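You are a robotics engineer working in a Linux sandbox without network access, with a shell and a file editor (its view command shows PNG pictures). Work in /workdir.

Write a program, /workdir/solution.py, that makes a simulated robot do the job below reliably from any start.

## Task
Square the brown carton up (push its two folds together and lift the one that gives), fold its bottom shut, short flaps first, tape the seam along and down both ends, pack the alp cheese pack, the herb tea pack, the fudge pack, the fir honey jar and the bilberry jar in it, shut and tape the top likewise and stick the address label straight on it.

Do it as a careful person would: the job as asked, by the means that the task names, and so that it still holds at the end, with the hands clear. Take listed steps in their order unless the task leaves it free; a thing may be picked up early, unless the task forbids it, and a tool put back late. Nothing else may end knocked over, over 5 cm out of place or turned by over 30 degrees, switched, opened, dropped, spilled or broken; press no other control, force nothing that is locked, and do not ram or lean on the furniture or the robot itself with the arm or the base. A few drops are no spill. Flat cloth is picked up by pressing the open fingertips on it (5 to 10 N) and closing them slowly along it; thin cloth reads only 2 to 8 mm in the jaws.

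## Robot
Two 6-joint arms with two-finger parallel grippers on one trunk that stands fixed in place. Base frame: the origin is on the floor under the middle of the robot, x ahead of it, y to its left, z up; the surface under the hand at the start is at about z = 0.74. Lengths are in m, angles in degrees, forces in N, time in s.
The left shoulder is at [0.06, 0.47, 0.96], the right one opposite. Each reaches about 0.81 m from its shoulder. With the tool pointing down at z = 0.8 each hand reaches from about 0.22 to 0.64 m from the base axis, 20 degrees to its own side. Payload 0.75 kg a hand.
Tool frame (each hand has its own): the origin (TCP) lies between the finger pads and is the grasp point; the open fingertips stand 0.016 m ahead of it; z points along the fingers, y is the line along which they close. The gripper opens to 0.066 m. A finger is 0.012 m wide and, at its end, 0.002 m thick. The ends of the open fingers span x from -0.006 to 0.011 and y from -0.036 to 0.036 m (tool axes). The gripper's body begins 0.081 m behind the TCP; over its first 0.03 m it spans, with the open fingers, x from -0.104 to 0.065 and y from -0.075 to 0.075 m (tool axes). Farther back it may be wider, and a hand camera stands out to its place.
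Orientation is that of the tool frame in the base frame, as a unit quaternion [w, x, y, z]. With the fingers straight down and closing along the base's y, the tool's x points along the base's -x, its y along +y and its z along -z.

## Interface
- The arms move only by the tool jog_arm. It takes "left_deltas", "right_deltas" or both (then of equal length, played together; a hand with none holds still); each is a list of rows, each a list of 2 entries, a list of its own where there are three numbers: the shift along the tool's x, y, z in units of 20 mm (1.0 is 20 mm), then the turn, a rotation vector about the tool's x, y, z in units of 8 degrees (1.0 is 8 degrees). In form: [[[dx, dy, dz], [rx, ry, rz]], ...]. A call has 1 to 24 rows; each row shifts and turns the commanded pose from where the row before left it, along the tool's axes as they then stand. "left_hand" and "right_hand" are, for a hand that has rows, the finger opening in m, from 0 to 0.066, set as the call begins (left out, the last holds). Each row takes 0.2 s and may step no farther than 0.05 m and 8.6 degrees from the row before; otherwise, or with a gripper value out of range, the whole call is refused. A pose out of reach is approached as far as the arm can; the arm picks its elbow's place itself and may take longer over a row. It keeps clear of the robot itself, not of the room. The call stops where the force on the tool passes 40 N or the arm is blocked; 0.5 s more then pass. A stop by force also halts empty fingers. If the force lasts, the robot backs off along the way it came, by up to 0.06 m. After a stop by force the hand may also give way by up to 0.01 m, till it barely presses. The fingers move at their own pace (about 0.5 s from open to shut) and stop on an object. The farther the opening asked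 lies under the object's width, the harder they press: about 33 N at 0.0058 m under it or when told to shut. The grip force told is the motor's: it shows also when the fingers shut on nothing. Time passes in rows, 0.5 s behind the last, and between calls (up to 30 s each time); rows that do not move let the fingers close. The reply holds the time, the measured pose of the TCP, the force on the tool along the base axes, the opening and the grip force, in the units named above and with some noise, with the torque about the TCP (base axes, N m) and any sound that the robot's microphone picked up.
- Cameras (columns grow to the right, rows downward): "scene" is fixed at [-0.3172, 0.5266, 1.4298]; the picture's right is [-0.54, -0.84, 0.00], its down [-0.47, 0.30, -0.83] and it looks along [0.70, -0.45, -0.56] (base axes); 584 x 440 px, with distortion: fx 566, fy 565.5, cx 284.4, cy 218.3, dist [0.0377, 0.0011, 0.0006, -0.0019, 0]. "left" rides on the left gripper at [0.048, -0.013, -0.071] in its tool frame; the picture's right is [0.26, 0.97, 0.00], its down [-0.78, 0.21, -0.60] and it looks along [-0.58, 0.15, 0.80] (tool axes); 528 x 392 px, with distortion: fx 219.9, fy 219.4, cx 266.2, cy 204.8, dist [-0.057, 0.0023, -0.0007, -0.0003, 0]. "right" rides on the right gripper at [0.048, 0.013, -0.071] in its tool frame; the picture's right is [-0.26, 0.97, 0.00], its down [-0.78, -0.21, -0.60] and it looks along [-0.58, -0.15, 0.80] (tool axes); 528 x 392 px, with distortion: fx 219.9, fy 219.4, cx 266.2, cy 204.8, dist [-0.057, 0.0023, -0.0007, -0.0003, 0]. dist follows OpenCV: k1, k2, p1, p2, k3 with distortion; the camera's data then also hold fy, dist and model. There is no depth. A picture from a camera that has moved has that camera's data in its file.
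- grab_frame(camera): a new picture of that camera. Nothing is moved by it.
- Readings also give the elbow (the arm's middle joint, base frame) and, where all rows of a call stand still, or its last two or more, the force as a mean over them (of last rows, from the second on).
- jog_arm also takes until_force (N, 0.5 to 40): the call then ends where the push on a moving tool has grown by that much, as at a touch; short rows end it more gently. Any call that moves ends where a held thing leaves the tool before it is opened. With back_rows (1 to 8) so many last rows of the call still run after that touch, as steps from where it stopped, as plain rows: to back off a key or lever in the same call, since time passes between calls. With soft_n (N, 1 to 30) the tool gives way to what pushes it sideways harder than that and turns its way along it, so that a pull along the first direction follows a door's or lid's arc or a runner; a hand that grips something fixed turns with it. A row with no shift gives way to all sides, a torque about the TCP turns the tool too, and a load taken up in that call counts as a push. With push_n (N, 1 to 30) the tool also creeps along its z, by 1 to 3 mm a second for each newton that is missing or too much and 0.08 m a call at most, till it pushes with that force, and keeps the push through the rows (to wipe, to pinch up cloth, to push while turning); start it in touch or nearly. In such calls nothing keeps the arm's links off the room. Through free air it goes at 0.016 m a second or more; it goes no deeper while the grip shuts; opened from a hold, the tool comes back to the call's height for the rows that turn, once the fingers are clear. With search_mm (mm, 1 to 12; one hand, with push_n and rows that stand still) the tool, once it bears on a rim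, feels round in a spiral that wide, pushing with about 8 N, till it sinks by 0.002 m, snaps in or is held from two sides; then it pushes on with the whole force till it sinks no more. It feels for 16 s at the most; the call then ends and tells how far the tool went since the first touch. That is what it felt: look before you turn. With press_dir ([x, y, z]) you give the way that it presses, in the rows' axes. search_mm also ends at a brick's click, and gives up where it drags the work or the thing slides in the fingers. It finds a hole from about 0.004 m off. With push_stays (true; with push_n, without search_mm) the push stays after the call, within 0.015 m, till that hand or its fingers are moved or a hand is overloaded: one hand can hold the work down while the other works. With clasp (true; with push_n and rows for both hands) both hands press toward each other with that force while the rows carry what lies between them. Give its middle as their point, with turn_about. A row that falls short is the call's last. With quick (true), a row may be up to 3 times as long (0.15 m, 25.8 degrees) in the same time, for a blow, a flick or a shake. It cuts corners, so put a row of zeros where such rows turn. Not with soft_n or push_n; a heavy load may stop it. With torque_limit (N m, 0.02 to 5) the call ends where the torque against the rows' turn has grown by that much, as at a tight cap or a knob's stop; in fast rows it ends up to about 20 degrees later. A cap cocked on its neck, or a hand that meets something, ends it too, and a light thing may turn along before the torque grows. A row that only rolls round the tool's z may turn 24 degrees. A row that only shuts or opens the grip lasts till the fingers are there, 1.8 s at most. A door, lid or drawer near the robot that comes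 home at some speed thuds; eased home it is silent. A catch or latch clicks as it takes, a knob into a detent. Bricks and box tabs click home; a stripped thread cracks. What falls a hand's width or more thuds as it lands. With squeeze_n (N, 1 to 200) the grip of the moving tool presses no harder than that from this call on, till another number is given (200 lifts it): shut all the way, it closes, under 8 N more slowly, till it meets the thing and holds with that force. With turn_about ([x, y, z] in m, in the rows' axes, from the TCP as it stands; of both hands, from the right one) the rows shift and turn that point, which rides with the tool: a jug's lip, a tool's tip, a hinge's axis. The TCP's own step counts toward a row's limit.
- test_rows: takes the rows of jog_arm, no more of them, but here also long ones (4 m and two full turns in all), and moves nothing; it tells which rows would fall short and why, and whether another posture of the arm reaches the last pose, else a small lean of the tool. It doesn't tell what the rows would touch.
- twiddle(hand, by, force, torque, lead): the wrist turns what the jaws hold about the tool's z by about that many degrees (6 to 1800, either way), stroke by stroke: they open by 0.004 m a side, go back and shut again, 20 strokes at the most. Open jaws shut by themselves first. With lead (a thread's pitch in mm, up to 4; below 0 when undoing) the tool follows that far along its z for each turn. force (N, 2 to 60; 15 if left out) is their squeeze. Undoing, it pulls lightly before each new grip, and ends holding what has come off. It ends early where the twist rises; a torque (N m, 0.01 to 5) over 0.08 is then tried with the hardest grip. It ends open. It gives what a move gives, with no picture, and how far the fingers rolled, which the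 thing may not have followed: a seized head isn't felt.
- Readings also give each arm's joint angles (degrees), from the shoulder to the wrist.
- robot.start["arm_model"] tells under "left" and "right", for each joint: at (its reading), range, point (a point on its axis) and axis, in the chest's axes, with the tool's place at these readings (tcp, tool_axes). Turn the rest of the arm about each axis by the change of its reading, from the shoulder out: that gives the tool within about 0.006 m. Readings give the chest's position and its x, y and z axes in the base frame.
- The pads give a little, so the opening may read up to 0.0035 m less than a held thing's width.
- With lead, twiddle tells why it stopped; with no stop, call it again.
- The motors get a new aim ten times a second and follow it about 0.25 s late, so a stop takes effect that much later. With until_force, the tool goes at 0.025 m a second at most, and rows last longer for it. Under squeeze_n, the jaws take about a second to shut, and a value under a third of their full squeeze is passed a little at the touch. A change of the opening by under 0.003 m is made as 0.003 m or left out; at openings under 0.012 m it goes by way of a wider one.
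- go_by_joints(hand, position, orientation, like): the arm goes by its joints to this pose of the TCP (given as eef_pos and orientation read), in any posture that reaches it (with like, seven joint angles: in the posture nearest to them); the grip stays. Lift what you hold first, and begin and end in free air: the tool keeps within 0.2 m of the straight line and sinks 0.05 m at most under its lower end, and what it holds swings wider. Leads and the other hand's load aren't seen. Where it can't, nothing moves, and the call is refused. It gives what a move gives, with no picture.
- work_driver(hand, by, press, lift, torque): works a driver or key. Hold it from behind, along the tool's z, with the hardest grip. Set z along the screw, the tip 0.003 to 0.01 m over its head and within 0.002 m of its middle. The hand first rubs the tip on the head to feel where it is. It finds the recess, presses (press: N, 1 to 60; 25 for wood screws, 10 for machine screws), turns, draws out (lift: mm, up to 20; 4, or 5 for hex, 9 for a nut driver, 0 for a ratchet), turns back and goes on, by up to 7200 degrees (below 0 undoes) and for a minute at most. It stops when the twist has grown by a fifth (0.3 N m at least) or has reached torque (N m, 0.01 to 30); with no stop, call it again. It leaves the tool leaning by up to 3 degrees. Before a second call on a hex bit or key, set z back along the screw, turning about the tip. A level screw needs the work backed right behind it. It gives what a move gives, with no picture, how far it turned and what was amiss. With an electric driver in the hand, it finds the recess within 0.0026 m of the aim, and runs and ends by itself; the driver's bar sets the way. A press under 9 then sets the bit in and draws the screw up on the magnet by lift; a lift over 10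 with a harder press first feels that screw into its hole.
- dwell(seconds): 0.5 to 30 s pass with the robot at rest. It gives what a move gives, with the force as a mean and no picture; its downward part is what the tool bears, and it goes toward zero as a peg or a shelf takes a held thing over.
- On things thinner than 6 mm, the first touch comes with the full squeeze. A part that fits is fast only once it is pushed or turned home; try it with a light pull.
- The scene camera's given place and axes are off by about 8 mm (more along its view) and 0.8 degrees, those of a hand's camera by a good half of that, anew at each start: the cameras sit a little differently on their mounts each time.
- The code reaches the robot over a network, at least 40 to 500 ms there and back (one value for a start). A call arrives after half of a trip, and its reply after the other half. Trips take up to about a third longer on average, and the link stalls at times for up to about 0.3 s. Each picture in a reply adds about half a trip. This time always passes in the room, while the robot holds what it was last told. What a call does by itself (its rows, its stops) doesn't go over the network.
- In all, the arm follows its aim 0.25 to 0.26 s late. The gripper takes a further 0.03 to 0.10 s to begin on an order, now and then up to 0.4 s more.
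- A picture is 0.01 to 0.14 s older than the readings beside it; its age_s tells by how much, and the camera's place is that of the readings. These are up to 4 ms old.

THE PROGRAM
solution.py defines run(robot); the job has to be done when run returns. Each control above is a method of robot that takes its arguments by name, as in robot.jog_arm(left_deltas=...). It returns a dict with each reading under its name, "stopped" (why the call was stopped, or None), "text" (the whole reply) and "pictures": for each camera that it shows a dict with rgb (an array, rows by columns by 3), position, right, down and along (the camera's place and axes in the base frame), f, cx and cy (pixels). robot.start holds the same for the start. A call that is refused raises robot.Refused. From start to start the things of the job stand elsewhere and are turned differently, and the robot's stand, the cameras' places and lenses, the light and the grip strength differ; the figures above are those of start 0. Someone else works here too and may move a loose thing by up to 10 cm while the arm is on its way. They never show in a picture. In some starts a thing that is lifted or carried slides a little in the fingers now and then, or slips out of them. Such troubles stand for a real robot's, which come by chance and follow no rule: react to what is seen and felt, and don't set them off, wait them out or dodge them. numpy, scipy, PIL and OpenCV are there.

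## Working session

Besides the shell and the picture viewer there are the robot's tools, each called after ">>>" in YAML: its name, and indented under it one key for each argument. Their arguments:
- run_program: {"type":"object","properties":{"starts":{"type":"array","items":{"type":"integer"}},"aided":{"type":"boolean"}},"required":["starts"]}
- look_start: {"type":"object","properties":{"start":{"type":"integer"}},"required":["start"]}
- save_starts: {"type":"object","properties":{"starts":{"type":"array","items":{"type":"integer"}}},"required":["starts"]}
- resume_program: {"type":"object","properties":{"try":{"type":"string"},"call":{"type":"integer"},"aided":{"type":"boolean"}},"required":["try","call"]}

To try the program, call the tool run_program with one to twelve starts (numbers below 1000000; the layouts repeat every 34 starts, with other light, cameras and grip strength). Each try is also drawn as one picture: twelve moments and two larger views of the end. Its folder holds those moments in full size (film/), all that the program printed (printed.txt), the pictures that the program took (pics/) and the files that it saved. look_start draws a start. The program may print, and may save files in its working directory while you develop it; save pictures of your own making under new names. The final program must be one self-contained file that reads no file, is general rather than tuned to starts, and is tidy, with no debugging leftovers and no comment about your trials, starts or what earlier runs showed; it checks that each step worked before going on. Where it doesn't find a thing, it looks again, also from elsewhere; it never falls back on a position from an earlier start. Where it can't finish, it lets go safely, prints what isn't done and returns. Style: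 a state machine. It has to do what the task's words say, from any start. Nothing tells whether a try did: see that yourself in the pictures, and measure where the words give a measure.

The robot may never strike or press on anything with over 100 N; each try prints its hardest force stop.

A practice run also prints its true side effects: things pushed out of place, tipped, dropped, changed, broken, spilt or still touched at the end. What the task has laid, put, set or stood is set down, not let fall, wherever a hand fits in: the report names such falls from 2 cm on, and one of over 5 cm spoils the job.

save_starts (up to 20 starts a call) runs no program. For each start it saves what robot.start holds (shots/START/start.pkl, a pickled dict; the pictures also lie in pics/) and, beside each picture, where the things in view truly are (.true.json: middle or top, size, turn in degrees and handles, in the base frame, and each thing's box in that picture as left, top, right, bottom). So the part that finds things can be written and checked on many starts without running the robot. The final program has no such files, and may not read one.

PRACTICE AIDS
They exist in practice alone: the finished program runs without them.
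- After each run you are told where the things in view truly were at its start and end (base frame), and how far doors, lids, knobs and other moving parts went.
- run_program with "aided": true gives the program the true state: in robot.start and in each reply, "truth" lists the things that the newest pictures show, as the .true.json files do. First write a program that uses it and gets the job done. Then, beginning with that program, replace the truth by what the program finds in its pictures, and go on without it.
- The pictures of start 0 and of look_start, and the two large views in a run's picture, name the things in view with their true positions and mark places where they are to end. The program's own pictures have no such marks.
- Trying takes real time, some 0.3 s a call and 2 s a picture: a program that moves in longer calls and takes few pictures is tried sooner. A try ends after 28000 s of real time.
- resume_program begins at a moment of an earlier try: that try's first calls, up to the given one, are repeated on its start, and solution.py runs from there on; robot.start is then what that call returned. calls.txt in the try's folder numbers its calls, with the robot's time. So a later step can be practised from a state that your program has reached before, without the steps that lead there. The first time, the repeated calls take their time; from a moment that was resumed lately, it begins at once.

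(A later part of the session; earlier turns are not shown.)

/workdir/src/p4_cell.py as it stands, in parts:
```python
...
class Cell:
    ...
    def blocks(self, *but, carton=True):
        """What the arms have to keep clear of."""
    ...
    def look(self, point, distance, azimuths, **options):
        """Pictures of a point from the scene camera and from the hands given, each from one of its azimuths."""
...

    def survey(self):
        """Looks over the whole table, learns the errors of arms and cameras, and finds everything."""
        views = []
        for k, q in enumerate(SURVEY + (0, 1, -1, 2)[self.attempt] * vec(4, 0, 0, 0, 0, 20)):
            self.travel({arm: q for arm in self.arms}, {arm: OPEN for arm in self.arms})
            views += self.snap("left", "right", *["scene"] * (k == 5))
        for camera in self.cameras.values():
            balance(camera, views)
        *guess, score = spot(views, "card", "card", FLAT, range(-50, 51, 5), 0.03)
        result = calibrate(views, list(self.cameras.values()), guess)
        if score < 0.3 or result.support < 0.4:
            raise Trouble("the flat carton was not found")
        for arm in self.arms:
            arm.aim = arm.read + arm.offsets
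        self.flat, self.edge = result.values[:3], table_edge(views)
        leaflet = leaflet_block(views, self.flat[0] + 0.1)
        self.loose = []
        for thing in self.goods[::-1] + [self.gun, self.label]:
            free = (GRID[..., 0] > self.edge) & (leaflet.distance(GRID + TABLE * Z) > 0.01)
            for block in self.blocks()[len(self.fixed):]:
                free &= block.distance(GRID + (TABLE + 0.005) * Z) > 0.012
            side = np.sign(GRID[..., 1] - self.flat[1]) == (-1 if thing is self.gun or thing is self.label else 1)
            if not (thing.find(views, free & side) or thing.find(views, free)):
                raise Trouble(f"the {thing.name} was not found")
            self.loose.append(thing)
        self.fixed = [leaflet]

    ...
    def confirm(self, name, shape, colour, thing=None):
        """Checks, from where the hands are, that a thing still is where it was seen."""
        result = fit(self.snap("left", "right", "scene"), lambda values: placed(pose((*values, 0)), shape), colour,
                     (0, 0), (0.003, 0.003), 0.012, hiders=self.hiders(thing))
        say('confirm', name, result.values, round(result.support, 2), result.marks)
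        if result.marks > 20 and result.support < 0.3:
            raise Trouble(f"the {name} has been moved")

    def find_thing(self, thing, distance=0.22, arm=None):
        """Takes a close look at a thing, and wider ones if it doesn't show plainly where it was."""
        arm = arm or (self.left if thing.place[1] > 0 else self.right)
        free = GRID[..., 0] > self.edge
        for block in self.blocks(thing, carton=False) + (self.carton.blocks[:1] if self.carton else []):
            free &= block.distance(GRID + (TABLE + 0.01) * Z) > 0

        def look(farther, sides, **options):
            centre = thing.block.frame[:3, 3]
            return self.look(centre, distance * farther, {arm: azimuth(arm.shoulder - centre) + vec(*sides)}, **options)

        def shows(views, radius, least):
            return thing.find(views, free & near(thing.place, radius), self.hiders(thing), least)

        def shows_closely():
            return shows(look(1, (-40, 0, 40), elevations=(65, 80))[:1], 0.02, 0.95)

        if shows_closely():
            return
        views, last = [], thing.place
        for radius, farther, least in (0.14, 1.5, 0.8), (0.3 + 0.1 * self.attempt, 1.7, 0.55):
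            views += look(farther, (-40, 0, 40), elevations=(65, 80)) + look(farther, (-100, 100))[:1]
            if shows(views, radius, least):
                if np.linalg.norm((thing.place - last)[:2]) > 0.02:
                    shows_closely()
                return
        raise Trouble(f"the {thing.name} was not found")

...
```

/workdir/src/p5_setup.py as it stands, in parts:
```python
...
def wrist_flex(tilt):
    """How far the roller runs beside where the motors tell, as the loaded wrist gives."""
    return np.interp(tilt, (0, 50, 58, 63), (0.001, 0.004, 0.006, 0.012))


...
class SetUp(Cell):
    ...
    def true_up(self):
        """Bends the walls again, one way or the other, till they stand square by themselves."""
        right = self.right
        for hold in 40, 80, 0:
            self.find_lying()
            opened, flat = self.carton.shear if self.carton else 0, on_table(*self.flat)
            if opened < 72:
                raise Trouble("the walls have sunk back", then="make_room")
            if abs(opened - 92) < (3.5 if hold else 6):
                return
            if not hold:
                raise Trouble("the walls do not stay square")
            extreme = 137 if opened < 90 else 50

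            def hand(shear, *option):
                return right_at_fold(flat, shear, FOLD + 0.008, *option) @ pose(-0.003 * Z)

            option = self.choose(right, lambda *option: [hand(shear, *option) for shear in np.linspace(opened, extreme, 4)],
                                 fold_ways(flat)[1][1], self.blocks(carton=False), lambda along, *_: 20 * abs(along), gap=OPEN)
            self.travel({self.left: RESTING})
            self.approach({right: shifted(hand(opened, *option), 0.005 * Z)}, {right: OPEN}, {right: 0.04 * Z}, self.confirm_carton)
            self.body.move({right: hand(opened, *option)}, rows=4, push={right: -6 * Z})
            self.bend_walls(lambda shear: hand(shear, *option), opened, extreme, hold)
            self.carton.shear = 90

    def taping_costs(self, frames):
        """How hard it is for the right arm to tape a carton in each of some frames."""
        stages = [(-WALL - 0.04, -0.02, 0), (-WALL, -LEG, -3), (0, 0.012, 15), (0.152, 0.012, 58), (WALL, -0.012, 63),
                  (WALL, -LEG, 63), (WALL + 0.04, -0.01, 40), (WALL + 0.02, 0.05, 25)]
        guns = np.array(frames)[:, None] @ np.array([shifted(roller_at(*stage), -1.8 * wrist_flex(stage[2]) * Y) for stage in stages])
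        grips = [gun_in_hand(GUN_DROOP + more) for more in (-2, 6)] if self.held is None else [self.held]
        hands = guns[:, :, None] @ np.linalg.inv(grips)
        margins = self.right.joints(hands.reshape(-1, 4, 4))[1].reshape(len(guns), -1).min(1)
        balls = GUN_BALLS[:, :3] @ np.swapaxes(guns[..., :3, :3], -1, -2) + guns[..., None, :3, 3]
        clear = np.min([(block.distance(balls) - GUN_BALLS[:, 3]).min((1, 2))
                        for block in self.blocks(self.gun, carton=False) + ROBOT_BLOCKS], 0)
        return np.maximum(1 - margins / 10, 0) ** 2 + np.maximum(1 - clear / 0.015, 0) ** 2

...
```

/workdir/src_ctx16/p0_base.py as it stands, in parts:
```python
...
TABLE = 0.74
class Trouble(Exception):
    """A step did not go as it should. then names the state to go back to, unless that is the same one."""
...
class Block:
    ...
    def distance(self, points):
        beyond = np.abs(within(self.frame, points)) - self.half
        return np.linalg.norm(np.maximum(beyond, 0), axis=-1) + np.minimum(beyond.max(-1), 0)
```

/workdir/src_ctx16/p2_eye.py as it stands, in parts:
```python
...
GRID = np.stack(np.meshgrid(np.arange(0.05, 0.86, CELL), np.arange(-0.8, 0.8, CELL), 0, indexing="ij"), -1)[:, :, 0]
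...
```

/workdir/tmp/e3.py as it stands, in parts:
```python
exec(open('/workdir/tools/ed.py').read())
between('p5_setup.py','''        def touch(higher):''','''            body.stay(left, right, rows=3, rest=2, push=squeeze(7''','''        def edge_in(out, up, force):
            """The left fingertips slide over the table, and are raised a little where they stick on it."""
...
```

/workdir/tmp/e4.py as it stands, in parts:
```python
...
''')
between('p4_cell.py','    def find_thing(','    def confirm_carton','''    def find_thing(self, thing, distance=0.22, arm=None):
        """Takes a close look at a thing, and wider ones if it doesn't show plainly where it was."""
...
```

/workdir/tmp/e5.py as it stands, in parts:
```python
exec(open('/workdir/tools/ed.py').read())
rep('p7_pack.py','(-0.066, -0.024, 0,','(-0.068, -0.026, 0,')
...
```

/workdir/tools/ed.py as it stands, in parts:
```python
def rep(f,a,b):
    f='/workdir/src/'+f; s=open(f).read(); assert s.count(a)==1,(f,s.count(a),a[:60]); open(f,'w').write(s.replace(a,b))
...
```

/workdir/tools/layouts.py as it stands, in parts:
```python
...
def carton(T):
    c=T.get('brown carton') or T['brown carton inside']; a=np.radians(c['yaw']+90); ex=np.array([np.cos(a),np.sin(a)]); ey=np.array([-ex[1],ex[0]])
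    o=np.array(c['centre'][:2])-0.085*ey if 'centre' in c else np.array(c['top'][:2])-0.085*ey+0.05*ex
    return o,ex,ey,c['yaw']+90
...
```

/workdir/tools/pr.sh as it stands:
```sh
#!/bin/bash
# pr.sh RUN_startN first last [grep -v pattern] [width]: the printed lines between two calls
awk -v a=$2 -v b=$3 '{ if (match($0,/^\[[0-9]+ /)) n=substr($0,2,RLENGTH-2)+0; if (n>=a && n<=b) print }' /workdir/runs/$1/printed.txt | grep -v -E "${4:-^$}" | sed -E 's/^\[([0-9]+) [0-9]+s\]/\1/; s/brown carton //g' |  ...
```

View /workdir/tmp/m.png

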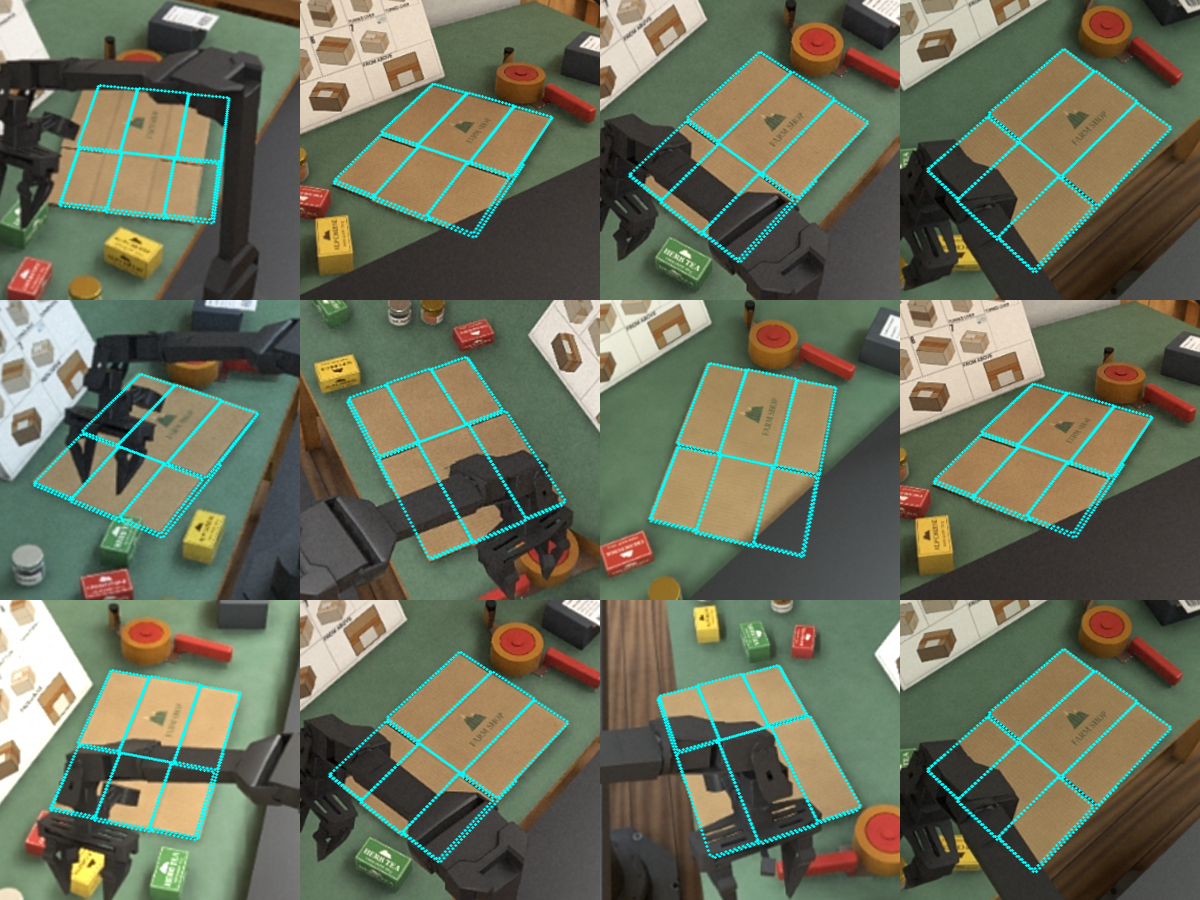

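```bash
cd /workdir; cp -r src src_ctx17; cat > tmp/e1.py <<'E'
exec(open('/workdir/tools/ed.py').read())
rep('p4_cell.py','*["scene"] * (k == 5))','*["scene"] * (k % 3 == 1))')
rep('p4_cell.py','''            free = (GRID[..., 0] > self.edge) & (leaflet.distance(GRID + TABLE * Z) > 0.01)
            for block in self.blocks()[len(self.fixed):]:
                free &= block.distance(GRID + (TABLE + 0.005) * Z) > 0.012
''','''            free = self.free_cells(thing, [leaflet] + self.blocks()[len(self.fixed):], 0.012)
''')
rep('p4_cell.py','''        free = GRID[..., 0] > self.edge
        for block in self.blocks(thing, carton=False) + (self.carton.blocks[:1] if self.carton else []):
            free &= block.distance(GRID + (TABLE + 0.01) * Z) > 0
''','''        free = self.free_cells(thing, self.blocks(thing, carton=False) + (self.carton.blocks[:1] if self.carton else []), 0)
''')
rep('p4_cell.py','''    def survey(self):
''','''    def free_cells(self, thing, blocks, margin):
        """Where on the table a thing may be. The tape gun's place is that of its nose, which may lie close to anything."""
        free = GRID[..., 0] > self.edge
        for block in blocks * (thing is not self.gun):
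            free &= block.distance(GRID + (TABLE + 0.007) * Z) > margin
        return free

    def survey(self):
''')
rep('p4_cell.py','''            views += look(farther, (-40, 0, 40), elevations=(65, 80)) + look(farther, (-100, 100))[:1]
''','''            views += look(farther, (-40, 0, 40), elevations=(65, 80))
            with suppress(NoWay):
                views += look(farther, (-100, 100))[:1]
''')
rep('p4_cell.py','result.support < 0.3:\n            raise Trouble(f"the {name} has','result.support < 0.3 - 0.08 * self.attempt:\n            raise Trouble(f"the {name} has')
rep('p5_setup.py','if abs(opened - 92) < (3.5 if hold else 6):','if abs(opened - 92) < (3.5 if hold and not self.attempt else 6 + self.attempt):')
E
python3 tmp/e1.py; bash tools/pr.sh 077_start4 611 712 'xxx' 170; sed -n '/    def sight_gun/,$p' src/p6_shut.py
```

```text
612 tape
619 box [0.36 -0.022 0.798] az 155 sh 92 [89 51 89 51] sup 0.92 | true [0.354 -0.028 0.797] az 154 up 1.00 bT50 bW91 fT50 lT88 lW89 rB90 rT88 rW89
619 gun [47.362 0.005 0.001 0 -0 0 -0.422 0.019 -0.103] 0.83 373 true [-179 4 -11] own [-178 -1 -13] box [354 -28 797] 155 50 F [3 3 -5] [-4 2 -0]
625 [-0.148 -0.058 -3 ] true [-149 -3 -52] own [-147 -2 -58] box [354 -28 797] 155 90 F [-0 0 -2] [-5 6 20]
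627 [-0.136 -0.042 -3 ] rip, snap, rip true [-136 7 -53] own [-113 5 -53] box [354 -28 797] 155 90 F [-8 -5 -5] [-5 7 20]
629 [-0.136 -0.008 0 ] rip true [-135 1 -17] own [-113 -0 -19] box [354 -28 797] 155 90 F [-6 0 -7] [-6 7 18]
631 [-0.136 -0.002 0 ] rip true [-137 -1 -9] own [-113 -2 -12] box [354 -28 797] 155 90 F [-5 1 -7] [-4 7 19]
633 [-0.136 0 0 ] true [-137 -1 -7] own [-113 -2 -9] box [354 -28 797] 155 90 F [-5 0 -8] [-6 6 19]
635 [-0.136 0.003 0 ] true [-136 -0 -5] own [-113 -1 -7] box [354 -28 797] 155 90 F [-5 -1 -7] [-5 6 19]
637 [-0.136 0.006 0 ] true [-136 -0 -2] own [-113 -2 -4] box [354 -28 797] 155 90 F [-5 1 -8] [-5 6 18]
639 [-0.136 0.008 0 ] true [-135 -2 1] own [-113 -2 -1] box [354 -28 797] 155 90 F [-6 -1 -7] [-6 5 18]
641 [-0.132 0.01 0 ] rip true [-130 -2 10] own [-106 -3 7] box [354 -27 797] 155 90 F [-8 -8 0] [-5 5 18]
643 [-0.128 0.013 0 ] true [-129 0 11] own [-105 -2 9] box [354 -27 797] 155 90 F [-8 -7 -1] [-5 5 18]
645 [-0.124 0.016 0 ] true [-84 1 16] own [-80 -2 11] box [354 -27 797] 155 90 F [-2 -2 -5] [-6 6 18]
647 [-0.075 0.012 6 ] rip true [-80 1 16] own [-77 -4 10] box [354 -27 797] 155 90 F [-2 -6 10] [-7 6 17]
649 [-0.04 0.012 8 ] rip, rip true [-50 3 16] own [-46 -1 10] box [354 -27 797] 155 90 F [-3 -4 10] [-6 6 17]
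656 [0.02 0.012 20 ] rip, rip true [3 1 16] own [8 -2 8] box [354 -27 797] 155 90 F [-1 2 11] [-1 1 6]
658 [0.07 0.012 34 ] rip, rip, rip true [51 6 15] own [62 -2 1] box [354 -28 797] 155 90 F [-3 5 3] [-0 -0 7]
660 [0.115 0.012 54 ] rip, rip true [102 5 15] own [109 -5 -5] box [354 -28 797] 155 90 F [-6 5 2] [-0 -0 7]
662 [0.12 0.012 58 ] rip true [109 8 14] own [115 -6 -6] box [354 -27 797] 155 90 F [-5 6 1] [-0 0 7]
664 [0.124 0.012 58 ] true [114 8 14] own [119 -6 -6] box [354 -27 797] 155 90 F [-5 5 1] [-1 0 7]
666 [0.128 0.012 58 ] true [117 7 13] own [122 -6 -6] box [354 -27 797] 155 90 F [-5 4 2] [-0 -0 6]
668 [0.132 0.012 58 ] true [122 5 14] own [127 -6 -6] box [354 -27 797] 155 90 F [-6 4 1] [1 -0 7]
670 [0.136 0.012 58 ] true [127 6 13] own [131 -7 -6] box [354 -27 797] 155 90 F [-5 5 0] [0 -1 6]
672 [0.14 0.012 58 ] true [148 11 -14] own [143 -3 -22] box [354 -27 797] 155 90 F [-5 5 -4] [0 0 6]
674 [0.136 -0.012 63 ] true [140 26 -14] own [120 -7 -4] box [354 -28 797] 155 90 F [1 4 -4] [-2 0 6]
676 [0.136 -0.025 63 ] true [142 28 -20] own [120 -10 -10] box [354 -28 797] 155 90 F [6 2 -1] [-1 1 5]
678 [0.136 -0.04 63 ] true [142 30 -38] own [118 -10 -27] box [354 -28 797] 155 90 F [8 -2 -2] [-3 1 6]
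680 [0.136 -0.054 63 ] true [142 33 -54] own [118 -9 -43] box [355 -28 797] 155 90 F [6 -0 -1] [-2 1 5]
682 [0.148 -0.054 63 ] true [154 26 -57] own [130 -17 -47] box [355 -28 797] 155 90 F [-6 5 -2] [-0 -0 7]
684 [0.176 -0.01 40 ] true [178 1 -21] own [165 -5 -22] box [354 -28 797] 155 90 F [5 -7 -4] [-0 1 6]
686 [0.126 0.08 20 ] true [138 -2 74] own [124 -10 69] box [354 -28 797] 155 90 F [-0 0 -7] [-0 0 7]
687 return_gun
696 thing tape gun [0.639 -0.357 3.558] ([0.483, -0.317, 0.769], 4.0)
696 check_tape
700 box [0.358 -0.024 0.798] az 155 sh 91 [89 49 89 56] sup 0.85 | true [0.355 -0.028 0.797] az 154 up 1.00 bT90 bW91 fT90 lT90 lW89 rT90 rW89
700 box [0.358 -0.024 0.798] az 155 sh 91 [90 86 90 89] sup 0.90 | true [0.355 -0.028 0.797] az 154 up 1.00 bT90 bW91 fT90 lT90 lW89 rT90 rW89
706 far end [39 38 43 45]
706 seam [65 63 62 65 61 63 63 66 63 62 61 58 58 59 62 61 64 66 65]
706 near end [1 1 1 2]
While trying to check the tape: there is not enough tape on the near end.
706 TROUBLE [('check_tape', 2064)]
710 place_for_taping
    def sight_gun(self):
        """Sees the tape gun and the carton together, so that the roller comes down right on the seam."""
        point, seam = carry(self.carton.frame, (-0.14, 0, 0.08)), azimuth(self.carton.frame[:3, 0])
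        views = self.look(point, 0.3, {self.left: seam - vec(90, 75, 60)}, elevations=(40, 50, 60))
        views += self.look(point, 0.3, {self.left: seam - vec(20, 0, -15)}, elevations=(40, 50, 60))[:1]
        self.find_carton(views, 0.006, 3, 1, (1, 4, 1, 4), SHUT if self.attempt else ())

        def held(values):
            return nudge(values[3:]) @ gun_in_hand(values[0], (values[1], 0, values[2]))

        fits = [fit(views, lambda values: placed(self.right.where @ held(values), GUN), "anything",
                    np.r_[GUN_DROOP + more, np.zeros(8)], (6, 0.012, 0.006, 0.002, 0.002, 0.002, 1, 1, 1), 0.03,
                    hiders=self.hiders(self.gun), creases=True) for more in (0, -9, 9, 18)]
        result = max(fits, key=lambda found: found.support)
        say('gun', result.values, round(result.support, 2), result.marks, true_gun(self))
        if result.support < 0.5:
            raise Trouble("the tape gun does not show in the hand", then="return_gun" if self.attempt else None)
        self.hold_gun(held(result.values))

    def sweep(self, stages):
        """The balls that the right arm fills as the roller goes through some stages."""
        centres, radii = self.right.balls(self.right.joints([self.roller(*stage) for stage in stages])[0])
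        return centres.reshape(1, -1, 3), np.tile(radii, len(stages))

    def press_down(self, hands, gap, force, other):
        """The left hand comes down on the carton's top in the easiest of some poses, given in the carton's frame."""
        left, frame = self.left, self.carton.frame
        goal = frame @ self.choose(left, lambda hand: [shifted(frame @ hand, 0.06 * Z), frame @ hand], zip(hands),
                                   self.blocks(carton=False), gap=gap, other=other)[0]
        self.approach({left: shifted(goal, 0.008 * Z)}, {left: gap}, {left: 0.06 * Z}, step=0.01)
        self.body.move({left: shifted(goal, 0.003 * Z)}, rows=4, rest=2, push={left: -force * Z})

    def lift_left(self):
        left = self.left
        self.body.move({left: shifted(left.where, 0.02 * Z) @ pose(-0.04 * Z)}, step=0.01, push={left: 0 * Z})

    def roll(self, stages, force, step=0.006, rest=1):
        """Leads the roller through stages (along, up, tilt), pushing along and up with the two forces given.

        Tells how far along and up it has got.
        """
        right, axes = self.right, self.carton.frame[:3, :3]
        self.body.move({right: [self.roller(*stage) for stage in stages]}, step=step, turn=3, rest=rest,
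                       push={right: axes @ (force[0], 0, force[1])})
        along, aside, up = within(self.carton.frame, carry(right.where, right.push_point))
        self.swerve = np.clip(self.swerve - 0.5 * (aside + wrist_flex(stages[-1][2])), -0.015, 0.015)
        say(np.round(stages[-1], 3), self.body.reply.get('heard') or '', self.snap('scene') and true_gun(self))
        return along, up - TOP

    def round_edge(self, stages, force, passed):
        """Moves the pressed roller on by small steps till it rolls round an edge. Tells whether that was felt."""
        return any(passed(*self.roll([stage], force, rest=0)) for stage in stages)

    def tape(self):
        """Holds the long flaps down and draws the tape up the far end, along the seam and down the near end."""
        if self.held is None:
            return "fetch_gun"
        self.swerve = 0.0
        self.travel({self.right: self.roller(-WALL - 0.04, -0.02, 0)})
        self.sight_gun()
        if self.taping_costs([self.carton.frame])[0] > 1.2:
            raise Trouble("the carton has got out of the tape gun's reach", then="return_gun")
        self.press_down([at_tip(vec(0.08, 0, TOP), axes_from(-Z - lean * X, Y) @ spin(Z, roll))
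                         for lean in (0.55, 0.4) for roll in ROLLS], OPEN, 8, self.sweep([(-0.045, ROLLER_RADIUS, 8)]))
        try:
            self.lay_tape()
        except Trouble:
            self.tear_off()
            raise
        self.lift_left()

    def tear_off(self):
        """Takes the tape gun up and away while the left hand still holds the carton, which cuts the tape."""
        right = self.right
        outward = unit((carry(right.where, right.push_point) - self.carton.frame[:3, 3]) * (1, 1, 0))
        self.body.move({right: [right.drawn_in(shifted(right.where, 0.015 * outward + up * Z)) for up in (0.015, 0.07, 0.13)]},
                       step=0.012, push={right: 0 * Z})

    def lay_tape(self):
        body, right, wall, top = self.body, self.right, WALL, ROLLER_RADIUS
        self.roll([(-wall - 0.012, -LEG - 0.004, -3)], (0, 0), 0.012)
        body.trim(right, tolerance=0.003)
        self.roll([(-wall, -LEG + 0.012, -3)], (6, 0), 0.003, 2)
        pressed, _ = self.roll([(-wall, -0.008, 0)], (6, 0))
        if not self.round_edge([(-wall + 1.5 * max(up - 0.008, 0), up, 0) for up in np.arange(-0.002, 0.03, 0.0025)], (6, 0),
                               lambda along, _: along > pressed + 0.01):
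            raise Trouble("the roller does not get round the carton's edge")
        self.carton.upper[:] = 90
        self.swerve -= TOP_SWERVE
        self.roll([(-0.075, top, 6)], (0, -8), 0.012)
        self.roll([(-0.04, top, 8)], (0, -8))
        self.lift_left()
        self.press_down([at_tip(vec(0, -0.066, TOP), leaning(lean, toward) @ spin(Z, roll))
                         for lean, toward in ((42, -65), (48, -75)) for roll in ROLLS], 0, 5,
                        self.sweep([(-0.04, top, 8), (0.02, top, 20), (0.07, top, 32)]))
        for along, tilt in (0.02, 20), (0.07, 34):
            self.roll([(along, top, tilt)], (0, -8))
        _, level = self.roll([(0.115, top, 54)], (0, -8))
        self.round_edge([(along, top, 58) for along in np.arange(0.12, 0.156, 0.004)], (0, -7.5), lambda _, up: up < level - 0.008)
        for up in -0.012, -0.025, -0.04, -LEG:
            self.roll([(wall, up, 63)], (-5, 0), 0.005)
        self.roll([(wall + 0.012, -LEG, 63)], (0, 0), 0.004, 0)
        self.roll([(wall + 0.03, -0.04, 52), (wall + 0.04, -0.01, 40)], (0, 0), 0.008)
        self.roll([(wall + 0.035, 0.02, 32), (wall + 0.02, 0.05, 25), (wall - 0.01, 0.08, 20)], (0, 0), 0.012)
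```

```bash
cd /workdir; cat > tmp/t7.py <<'E'
import re,sys,glob
for run in sys.argv[1:]:
    L=open(f'/workdir/runs/{run}/printed.txt').read().splitlines(); out=[]; n0=None
    for l in L:
        m=re.match(r'\[(\d+) \d+s\] gun \[([^\]]*)\]',l)
        if m and 'off' not in l: 
            v=m.group(2).split(); out=[f'{run[4:]:8s}{m.group(1):>4s} dr {float(v[0]):.0f}']
        m=re.match(r'\[(\d+) \d+s\] \[ ?(\S+) +(\S+) +(\S+) *\].*true \[(\S+) (\S+) (\S+)\] own \[(\S+) (\S+) (\S+)\]',l)
        if m:
            a,u,t=map(float,m.group(2,3,4))
            if (a,t) in((0.02,20),(0.115,54)) or (t==63 and a<0.14): out.append(f'| {m.group(6):>3s}/{m.group(9):>3s}'+(f' x{m.group(5)}/{m.group(8)} z{m.group(7)}' if t==63 and u in(-0.054,) else '')+('r' if 'rip' in l and t==63 else ''))
        m=re.search(r'(far|near) end \[([^\]]*)\]',l)
        if m:
            out.append(m.group(1)[0]+':'+m.group(2))
            if m.group(1)=='near': print(' '.join(out))
E
python3 tmp/t7.py $(ls runs | grep -E '^07[37]'); sed -n '/^TOP_SWERVE/p;/    def hold_gun/,/    def fetch_gun/p;/    def roller(/,/^$/p;/    def check_tape/,$p' src/p6_shut.py; grep -n "def check_tape" src/*.py
```

```text
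start0   357 dr 48 |   5/ -0 |  -1/ -4 |   6/ -6r |   5/ -7r |   2/ -9r |   2/-11 x140/124 z-55 f:30 28 30 33 n:79 78 78 81
start0   876 dr 49 |   5/  1 |   1/ -5 |   1/ -8r |  -0/ -9 |  -1/-11r |  -4/-12 x139/125 z-59r f:48 46 54 51 n:89 87 89 85
start1   187 dr 50 |   8/  1 |   2/ -3 |  -2/ -7r |  -4/ -8r |  -6/-10 |  -5/-10 x139/122 z-50r f:30 30 33 38 n:72 70 69 72
start1   632 dr 49 |   5/  2 |   1/ -5 |   3/-10r |   5/-10r |   4/-11r |   5/-10 x139/123 z-56r f:46 44 49 48 n:70 67 64 59
start14  381 dr 50 |  11/  3 |   4/ -3 |  -4/ -7r |  -6/ -9r |  -7/-10 |  -4/ -9 x140/119 z-48r f:41 40 42 44 n:72 75 72 71
start14  772 dr 49 |   8/  1 |   8/ -3 |  17/ -9r |  19/ -9 |  19/-10r |  18/-10 x140/124 z-63r f:55 53 54 55 n:78 70 70 71
start20  201 dr 49 |  10/  2 |   7/ -3 |   8/ -6r |   3/ -8r |   4/ -9r |   3/ -9 x140/121 z-54 f:29 31 31 34 n:71 70 71 69
start20  648 dr 48 |   6/  1 |   2/ -4 |   1/ -8r |  -0/ -9r |  -3/-12r |  -2/-11 x138/124 z-53 f:44 45 43 47 n:69 67 66 63
start27  272 dr 46 |   2/  3 |  -4/ -5 |   8/ -5r |   6/ -8r |   4/-11 |   5/-12 x141/119 z-46r f:26 25 25 24 n:72 70 71 71
start27  679 dr 48 |   4/  1 |  -1/ -4 |   6/ -8r |   4/-10r |   2/-10r |   2/-13 x139/123 z-53 f:30 31 31 31 n:77 72 72 73
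start5   317 dr 51 |   4/  3 |  -2/ -7 |  -3/ -6r |  -5/ -7 |  -8/ -9r |  -8/-10 x140/120 z-42r f:31 35 36 39 n:75 77 72 71
start6   321 dr 49 |   6/  2 |  -0/ -5 |  -1/ -4r |  -2/ -7r |  -4/ -9r |  -5/ -9 x140/120 z-53 f:39 38 42 46 n:69 70 72 70
start6   709 dr 47 |   5/  3 |   5/ -3 |  22/ -5r |  23/-10 |  23/-12r |  23/-12 x141/120 z-60 f:52 51 54 53 n:78 77 75 80
start7   641 dr 50 |  10/  2 |   6/ -5 |  13/ -9r |  15/ -7 |  12/ -9r |  12/-10 x140/121 z-62 f:33 34 35 36 n:75 73 73 73
start7  1063 dr 49 |   7/  3 |   2/ -3 |  15/ -9r |  19/ -9r |  20/ -8 |  19/-10 x142/118 z-65r f:49 48 53 53 n:74 71 70 70
start8   275 dr 48 |  10/  2 |   6/ -5 |   8/ -5r |   8/ -8r |   4/-12r |   6/-12 x139/124 z-52 f:39 39 36 38 n:82 80 80 80
start9   241 dr 49 |   8/  1 |   1/ -4 |   5/ -6r |   2/ -9r |   0/-11r |  -1/-12 x138/120 z-51 f:38 36 38 42 n:71 71 71 71
start9   649 dr 50 |   3/ -1 |   3/ -3 |   1/ -6 |  -5/-10r |  -4/-13 |  -7/-16 x92/99 z14 f:50 48 49 53 n:4 5 2 1
start9   777 dr 50 |   5/  1 |   1/ -4 |  -0/ -6 |  -6/-11r |  -5/-14 |  -7/-15 x91/97 z12 f:49 51 51 52 n:4 3 1 2
start9   905 dr 50 |   5/ -0 |   1/ -4 |  -0/ -5 |  -7/-11r |  -7/-14 |  -8/-14 x90/96 z12 f:50 50 54 53 n:8 8 2 3
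start9  1031 dr 52 |   4/ -0 |   1/ -4 |   2/ -4 |  -6/-11r |  -7/-15 |  -9/-17 x92/97 z13 f:53 51 53 54 n:6 7 1 2
start10  206 dr 51 |   5/ -0 |   6/ -5 |  13/ -6r |  14/ -8 |   9/-10r |   9/-10 x139/122 z-64 f:45 43 45 47 n:74 69 72 71
start10  640 dr 51 |   3/ -0 |   0/ -7 |   3/ -9r |   3/-10 |   6/ -9r |   6/ -9 x140/123 z-65r f:58 56 56 56 n:71 73 69 70
start11  212 dr 48 |   8/  1 |   3/ -4 |  15/ -5r |  12/ -8 |  14/ -8r |  13/ -9 x142/117 z-54 f:23 25 29 33 n:74 73 71 71
start11  631 dr 48 |   6/ -1 |   6/ -5 |  33/-10 |  41/-10 |  43/-10 |  44/-10 x145/113 z-55 f:48 46 48 49 n:1 1 2 1
start11  744 dr 49 |   4/ -0 |   2/ -3 |   3/ -8r |   3/ -8 |   4/ -8r |   2/ -9 x139/123 z-59r f:51 53 52 53 n:74 70 68 68
start12  256 dr 48 |   3/  1 |  -0/ -5 |   9/ -4r |   4/ -8r |   3/-10 |   5/ -9 x140/122 z-49r f:25 25 27 25 n:77 77 79 82
start12  661 dr 48 |   5/ -1 |  -0/ -6 |   4/ -8r |   4/ -8 |   2/-12r |   2/-12 x140/124 z-57r f:51 49 51 53 n:80 79 85 84
start15  191 dr 48 |   5/ -2 |   4/ -6 |   7/ -5r |   5/ -7 |   0/-10r |  -1/-11 x140/121 z-57 f:40 40 45 44 n:75 73 73 76
start15  581 dr 49 |   3/ -2 |   3/ -6 |   5/ -8r |   4/ -9r |   2/-12r |   4/-10 x141/123 z-58r f:53 54 58 56 n:78 78 78 76
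start17  267 dr 51 |   4/  0 |  -1/ -5 |  -2/ -6r |  -5/ -8 |  -4/ -9r |  -6/ -8 x139/120 z-46r f:29 29 35 37 n:75 77 78 77
start17  677 dr 49 |   1/ -0 |  -6/ -5 |  -3/ -8r |  -4/ -9r |  -8/-13r |  -5/-10 x138/124 z-54r f:49 53 52 50 n:78 74 72 72
start21  205 dr 48 |   7/ -1 |   5/ -5 |  10/ -6r |   7/ -8r |   6/-10r |   5/ -9 x139/119 z-47 f:32 32 34 32 n:72 72 71 72
start21  597 dr 47 |   0/ -1 |   1/ -5 |  11/ -7r |  19/ -7r |  20/-10 |  20/-10 x142/119 z-52 f:47 45 46 46 n:68 68 66 60
start22  257 dr 50 |   5/  1 |   3/ -5 |  10/ -7r |   9/ -7 |  10/ -7r |  10/ -7 x140/120 z-57 f:29 28 35 38 n:75 76 75 75
start22  657 dr 51 |   1/  0 |  -3/ -6 |   4/ -8r |   2/-11 |   5/-10r |  10/ -7 x140/121 z-61r f:52 51 57 52 n:78 77 74 73
start23  198 dr 49 |   8/  2 |   1/ -6 |  -1/ -5r |  -5/ -9r |  -5/ -9 |  -6/ -8 x140/119 z-50r f:30 30 33 36 n:73 69 70 65
start23  611 dr 50 |   2/ -1 |  -1/ -5 |   4/ -7r |   2/ -9 |   0/-11r |   1/-11 x140/124 z-55r f:47 48 49 49 n:72 69 66 69
start24  210 dr 49 |   3/ -1 |  -2/ -6 |  -2/ -6r |  -1/ -7r |  -7/-10 |  -7/-11 x139/122 z-46r f:28 28 29 32 n:77 74 73 73
start4   216 dr 50 |   3/ -3 |   1/ -6 |   6/ -6r |   5/ -7r |   3/ -9r |   0/-11 x139/123 z-54 f:27 26 26 27 n:74 70 71 68
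start4   619 dr 47 |   1/ -2 |   5/ -5 |  26/ -7 |  28/-10 |  30/-10 |  33/ -9 x142/118 z-54 f:39 38 43 45 n:1 1 1 2
start4   749 dr 48 |   2/ -1 |   3/ -5 |  34/ -8 |  38/ -9 |  40/-10 |  46/-10 x145/113 z-54 f:39 40 42 45 n:2 3 3 2
start4   877 dr 52 |   3/  1 |  -4/ -5 |  -1/ -8r |  -2/ -7r |  -5/-11r |  -3/ -9 x139/123 z-53 f:40 42 41 44 n:74 69 68 65
TOP_SWERVE = 0.008          # how far the roller is thrown aside as the push turns from the end to the top
    def hold_gun(self, held):
        """Notes how the tape gun sits in the right hand, or that it has left it."""
        self.held = held
        self.right.hold(*() if held is None else (held, GUN_BALLS, GUN_WEIGHT, 96))
        self.right.push_point = FINGERTIP * Z if held is None else carry(held, ROLLER)

    def lose_gun(self):
        """Notes that the tape gun has slipped out of the hand, to be sought below it."""
        frame = self.right.where @ self.held
        self.gun.place = vec(*frame[:2, 3], azimuth(frame[:3, 0]))
        self.gun_slipped = True
        self.loose.append(self.gun)
        self.hold_gun(None)

    def gun_arc(self):
        """The hand's way up from the lying tape gun, round its nose while that still rests on the table."""
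        arc = [shifted(gun_grip(self.gun.place), ahead * heading(self.gun.place[2]) + up * Z)
               for ahead, up in ((0, 0), (0.003, 0.03), (0.02, 0.09), (0.05, 0.15), (0.05, 0.25))]
        return arc[:2] + [self.right.drawn_in(hand) for hand in arc[2:]]

    def fetch_gun(self):
    def check_tape(self):
        """Looks at the seam and at both ends. Tape that is missing or broken is laid afresh."""
        views = self.inspect(0.02, (1, 6, 1, 6), SHUT)
        frame = self.carton.frame
        for arm, flap in (self.left, 0), (self.right, 2):
            outward = self.carton.outward(flap)
            views += self.look(frame[:3, 3] + END * outward + 0.035 * Z, 0.21,
                               {arm: azimuth(outward) - vec(48, 35, 20, 0)}, elevations=(28, 38))[:1]
        for name, (points, normal) in TAPE_COURSE.items():
            contrast = np.fmax.reduce([stripe_contrast(view, frame, points, normal) for view in views])
            say(name, (contrast * 100).round())
            if np.mean(contrast < 0.06) > 0.1:
                raise Trouble(f"there is not enough tape on the {name}", then="place_for_taping")
        return "peel_label" if self.upright else None

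    def roller(self, along, up, tilt):
    def roller(self, along, up, tilt):
        """The right hand's pose for a stage of the roller."""
        """The right hand's pose for a stage of the roller."""
        aside = self.swerve - wrist_flex(tilt)
        aside = self.swerve - wrist_flex(tilt)
        return self.carton.frame @ shifted(roller_at(along, up, tilt), aside * Y) @ np.linalg.inv(self.held)
        return self.carton.frame @ shifted(roller_at(along, up, tilt), aside * Y) @ np.linalg.inv(self.held)


    def sight_gun(self):
        """Sees the tape gun and the carton together, so that the roller comes down right on the seam."""
        point, seam = carry(self.carton.frame, (-0.14, 0, 0.08)), azimuth(self.carton.frame[:3, 0])
        views = self.look(point, 0.3, {self.left: seam - vec(90, 75, 60)}, elevations=(40, 50, 60))
        views += self.look(point, 0.3, {self.left: seam - vec(20, 0, -15)}, elevations=(40, 50, 60))[:1]
        self.find_carton(views, 0.006, 3, 1, (1, 4, 1, 4), SHUT if self.attempt else ())

        def held(values):
            return nudge(values[3:]) @ gun_in_hand(values[0], (values[1], 0, values[2]))

        fits = [fit(views, lambda values: placed(self.right.where @ held(values), GUN), "anything",
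                    np.r_[GUN_DROOP + more, np.zeros(8)], (6, 0.012, 0.006, 0.002, 0.002, 0.002, 1, 1, 1), 0.03,
                    hiders=self.hiders(self.gun), creases=True) for more in (0, -9, 9, 18)]
        result = max(fits, key=lambda found: found.support)
        say('gun', result.values, round(result.support, 2), result.marks, true_gun(self))
        if result.support < 0.5:
            raise Trouble("the tape gun does not show in the hand", then="return_gun" if self.attempt else None)
        self.hold_gun(held(result.values))

    def sweep(self, stages):
        """The balls that the right arm fills as the roller goes through some stages."""
        centres, radii = self.right.balls(self.right.joints([self.roller(*stage) for stage in stages])[0])
        return centres.reshape(1, -1, 3), np.tile(radii, len(stages))

    def press_down(self, hands, gap, force, other):
        """The left hand comes down on the carton's top in the easiest of some poses, given in the carton's frame."""
        left, frame = self.left, self.carton.frame
        goal = frame @ self.choose(left, lambda hand: [shifted(frame @ hand, 0.06 * Z), frame @ hand], zip(hands),
                                   self.blocks(carton=False), gap=gap, other=other)[0]
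        self.approach({left: shifted(goal, 0.008 * Z)}, {left: gap}, {left: 0.06 * Z}, step=0.01)
        self.body.move({left: shifted(goal, 0.003 * Z)}, rows=4, rest=2, push={left: -force * Z})

    def lift_left(self):
        left = self.left
        self.body.move({left: shifted(left.where, 0.02 * Z) @ pose(-0.04 * Z)}, step=0.01, push={left: 0 * Z})

    def roll(self, stages, force, step=0.006, rest=1):
        """Leads the roller through stages (along, up, tilt), pushing along and up with the two forces given.

        Tells how far along and up it has got.
        """
        right, axes = self.right, self.carton.frame[:3, :3]
        self.body.move({right: [self.roller(*stage) for stage in stages]}, step=step, turn=3, rest=rest,
                       push={right: axes @ (force[0], 0, force[1])})
        along, aside, up = within(self.carton.frame, carry(right.where, right.push_point))
        self.swerve = np.clip(self.swerve - 0.5 * (aside + wrist_flex(stages[-1][2])), -0.015, 0.015)
        say(np.round(stages[-1], 3), self.body.reply.get('heard') or '', self.snap('scene') and true_gun(self))
        return along, up - TOP

    def round_edge(self, stages, force, passed):
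        """Moves the pressed roller on by small steps till it rolls round an edge. Tells whether that was felt."""
        return any(passed(*self.roll([stage], force, rest=0)) for stage in stages)

    def tape(self):
        """Holds the long flaps down and draws the tape up the far end, along the seam and down the near end."""
        if self.held is None:
            return "fetch_gun"
        self.swerve = 0.0
        self.travel({self.right: self.roller(-WALL - 0.04, -0.02, 0)})
        self.sight_gun()
        if self.taping_costs([self.carton.frame])[0] > 1.2:
            raise Trouble("the carton has got out of the tape gun's reach", then="return_gun")
        self.press_down([at_tip(vec(0.08, 0, TOP), axes_from(-Z - lean * X, Y) @ spin(Z, roll))
                         for lean in (0.55, 0.4) for roll in ROLLS], OPEN, 8, self.sweep([(-0.045, ROLLER_RADIUS, 8)]))
        try:
            self.lay_tape()
        except Trouble:
            self.tear_off()
            raise
        self.lift_left()

    def tear_off(self):
        """Takes the tape gun up and away while the left hand still holds the carton, which cuts the tape."""
        right = self.right
        outward = unit((carry(right.where, right.push_point) - self.carton.frame[:3, 3]) * (1, 1, 0))
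        self.body.move({right: [right.drawn_in(shifted(right.where, 0.015 * outward + up * Z)) for up in (0.015, 0.07, 0.13)]},
                       step=0.012, push={right: 0 * Z})

    def lay_tape(self):
        body, right, wall, top = self.body, self.right, WALL, ROLLER_RADIUS
        self.roll([(-wall - 0.012, -LEG - 0.004, -3)], (0, 0), 0.012)
        body.trim(right, tolerance=0.003)
        self.roll([(-wall, -LEG + 0.012, -3)], (6, 0), 0.003, 2)
        pressed, _ = self.roll([(-wall, -0.008, 0)], (6, 0))
        if not self.round_edge([(-wall + 1.5 * max(up - 0.008, 0), up, 0) for up in np.arange(-0.002, 0.03, 0.0025)], (6, 0),
                               lambda along, _: along > pressed + 0.01):
            raise Trouble("the roller does not get round the carton's edge")
        self.carton.upper[:] = 90
        self.swerve -= TOP_SWERVE
        self.roll([(-0.075, top, 6)], (0, -8), 0.012)
        self.roll([(-0.04, top, 8)], (0, -8))
        self.lift_left()
        self.press_down([at_tip(vec(0, -0.066, TOP), leaning(lean, toward) @ spin(Z, roll))
                         for lean, toward in ((42, -65), (48, -75)) for roll in ROLLS], 0, 5,
                        self.sweep([(-0.04, top, 8), (0.02, top, 20), (0.07, top, 32)]))
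        for along, tilt in (0.02, 20), (0.07, 34):
            self.roll([(along, top, tilt)], (0, -8))
        _, level = self.roll([(0.115, top, 54)], (0, -8))
        self.round_edge([(along, top, 58) for along in np.arange(0.12, 0.156, 0.004)], (0, -7.5), lambda _, up: up < level - 0.008)
        for up in -0.012, -0.025, -0.04, -LEG:
            self.roll([(wall, up, 63)], (-5, 0), 0.005)
        self.roll([(wall + 0.012, -LEG, 63)], (0, 0), 0.004, 0)
        self.roll([(wall + 0.03, -0.04, 52), (wall + 0.04, -0.01, 40)], (0, 0), 0.008)
        self.roll([(wall + 0.035, 0.02, 32), (wall + 0.02, 0.05, 25), (wall - 0.01, 0.08, 20)], (0, 0), 0.012)
src/p6_shut.py:221:    def check_tape(self):
```

```bash
cd /workdir; cat > tmp/e1.py <<'E'
exec(open('/workdir/tools/ed.py').read())
rep('p5_setup.py','(0.001, 0.004, 0.006, 0.012))','(0.001, 0.004, 0.008, 0.018))')
rep('p5_setup.py','-1.8 * wrist_flex(stage[2])','-1.45 * wrist_flex(stage[2])')
E
python3 tmp/e1.py; bash tools/pr.sh 077_start10 580 605 'xxx' 260; echo; bash tools/pr.sh 077_start12 112 146 'box' 330; echo;  bash tools/pr.sh 077_start17 55 135 'xxx' 200; echo; bash tools/pr.sh 077_start11 456 485 'xxx' 200
```

```text
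584 box [0.354 -0.037 0.798] az 158 sh 92 [89 52 91 51] sup 0.91 | true [0.347 -0.033 0.797] az 158 up 1.00 bT51 bW92 fB90 fT49 lT89 lW88 rT89 rW88
584 flaps [89.322 53 91.361 50 ]
584 box [0.354 -0.037 0.798] az 158 sh 92 [89 52 91 51] sup 0.91 | true [0.347 -0.033 0.797] az 158 up 1.00 bT51 bW92 fB90 fT49 lT89 lW88 rT89 rW88
584 place_for_taping
588 box [0.354 -0.037 0.798] az 158 sh 92 [89 51 89 51] sup 0.91 | true [0.347 -0.033 0.797] az 158 up 1.00 bT51 bW92 fB90 fT49 lT89 lW88 rB90 rT89 rW88
588 box [0.355 -0.036 0.798] az 158 sh 92 [90 93 90 88] sup 0.80 | true [0.347 -0.033 0.797] az 158 up 1.00 bT51 bW92 fB90 fT49 lT89 lW88 rB90 rT89 rW88
588 place costs 1.39 0.01
588 dict_values([(35, 0, 180), (35, 0, 0)]) 0.33
593 confirm carton [0 -0] 0.58 264
While trying to place the carton for taping: the arm stopped: stopped in row 10 (left hand): the force on the tool passed its limit at 40 N (the readings are from after the stop); the commanded pose is now the measured one.
597 TROUBLE [('place_for_taping', 2290), ('slide', 2270), ('lead_clasped', 2256)]
601 place_for_taping
605 box [0.359 -0.046 0.798] az 159 sh 91 [89 52 89 50] sup 0.91 | true [0.35 -0.042 0.797] az 159 up 1.00 bT50 bW91 fT49 lT88 lW89 rT88 rW89
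605 box [0.359 -0.046 0.798] az 159 sh 91 [90 89 90 87] sup 0.78 | true [0.35 -0.042 0.797] az 159 up 1.00 bT50 bW91 fT49 lT88 lW89 rT88 rW89
605 place costs 0.95 0.01
605 dict_values([(35, 0, 180), (35, 0, 0)]) 0.25

112 true_up
116 stand_up
      REACH 119 left hand out of reach, approached as far as the arm can: row 7 (row 7: the arm would meet the robot's body; short by 0.013 m and 2.0 degrees)
While trying to stand it on end: a pose was out of reach.
119 TROUBLE [('stand_up', 1819), ('carry_carton', 1803), ('approach', 1364)]
123 find_fallen
127 true_up
131 stand_up
      REACH 133 left hand out of reach, approached as far as the arm can: row 13 (row 13: the arm would meet the robot's body; short by 0.003 m and 1.0 degrees)
While trying to stand it on end: a pose was out of reach.
133 TROUBLE [('stand_up', 1819), ('carry_carton', 1803), ('approach', 1364)]
137 find_fallen
141 true_up
145 stand_up

55 thing tape gun [0.664 -0.403 -1.37 ] ([0.512, -0.352, 0.769], -2.0)
55 square
55 dict_values([(-0.025, 35, 0, 0), (-0.018, 0, 0, 0)])
60 confirm carton [0 0.001] 0.88 273
64 table [0 0 0.001] [0 0 0]
66 stuck [-8.4 11.1 17.1]
69 right high 0.0018466037916112787
71 ahead 0.0016441561334613142 -0.0006475823547097989 [0.487 -0.201 0.76 ]
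While trying to square the carton up: the arm stopped: stopped in row 5 (left hand): the force on the tool passed its limit at 40 N (the readings are from after the stop); the commanded pose is now th
75 TROUBLE [('square', 1713), ('<genexpr>', 1713), ('gives', 1692)]
80 make_room
83 thing tape gun [0.663 -0.404 -1.571] ([0.512, -0.352, 0.769], -2.0)
87 flat [0.446 -0.055 22.169] 0.9
91 confirm tape gun [-0 0] 0.78 625
100 thing tape gun [0.657 -0.438 -8.45 ] ([0.513, -0.371, 0.769], -8.0)
100 square
100 dict_values([(-0.025, 35, 0, 0), (-0.018, 0, 0, 0)])
104 confirm carton [0 0.001] 0.87 270
109 table [0 0 0] [0 0 -0]
111 stuck [-10.2 13.6 19 ]
114 right high -0.001972304521783208
116 ahead 0.0012246858374373878 -0.00022528539183690156 [0.495 -0.223 0.753]
120 lag -0.0194 40.1
While trying to square the carton up: a finger slipped off its fold.
120 TROUBLE [('square', 1713), ('<genexpr>', 1713), ('gives', 1696)]
125 make_room
128 thing tape gun [0.657 -0.44 -8.447] ([0.513, -0.371, 0.769], -8.0)
132 flat [0.453 -0.059 25.918] 0.53
132 box [0.455 -0.056 0.757] az 116 sh 10 [-0 -0 -0 0] sup 0.84 | true [0.444 -0.047 0.728] az 116 up -0.00 bW170 lW10
132 box [0.455 -0.056 0.757] az 116 sh 10 [-0 -0 -1 0] sup 0.85 | true [0.444 -0.047 0.728] az 116 up -0.00 bW170 lW10
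132 square
132 dict_values([(0, 35, 0, 0), (0, 0, 0, 0)])

456 put fudge pack [5 35 -37] yaw 88 box [351 -17 797] 155 {'tilt': 0, 'foot_top_z': [0.744, 0.776]}
456 pick
459 thing fir honey jar [0.45 0.233 -0 ] ([0.44, 0.231, 0.764], -155.0)
459 fir honey jar (225, -24, 0)
463 confirm fir honey jar [0.001 0.001] 0.26 81
While trying to take up the goods: the fir honey jar has been moved.
463 TROUBLE [('pick', 2455), ('take', 2400), ('approach', 1366)]
467 pick
470 thing fir honey jar [0.45 0.235 0 ] ([0.44, 0.231, 0.764], -155.0)
470 fir honey jar (225, -24, 0)
474 confirm fir honey jar [0.001 0 ] 0.29 88
While trying to take up the goods: the fir honey jar has been moved.
474 TROUBLE [('pick', 2455), ('take', 2400), ('approach', 1366)]
478 pick
481 thing fir honey jar [0.45 0.234 -0 ] ([0.44, 0.231, 0.764], -155.0)
481 fir honey jar (225, -24, 0)
485 confirm fir honey jar [0.001 0.001] 0.38 94
```

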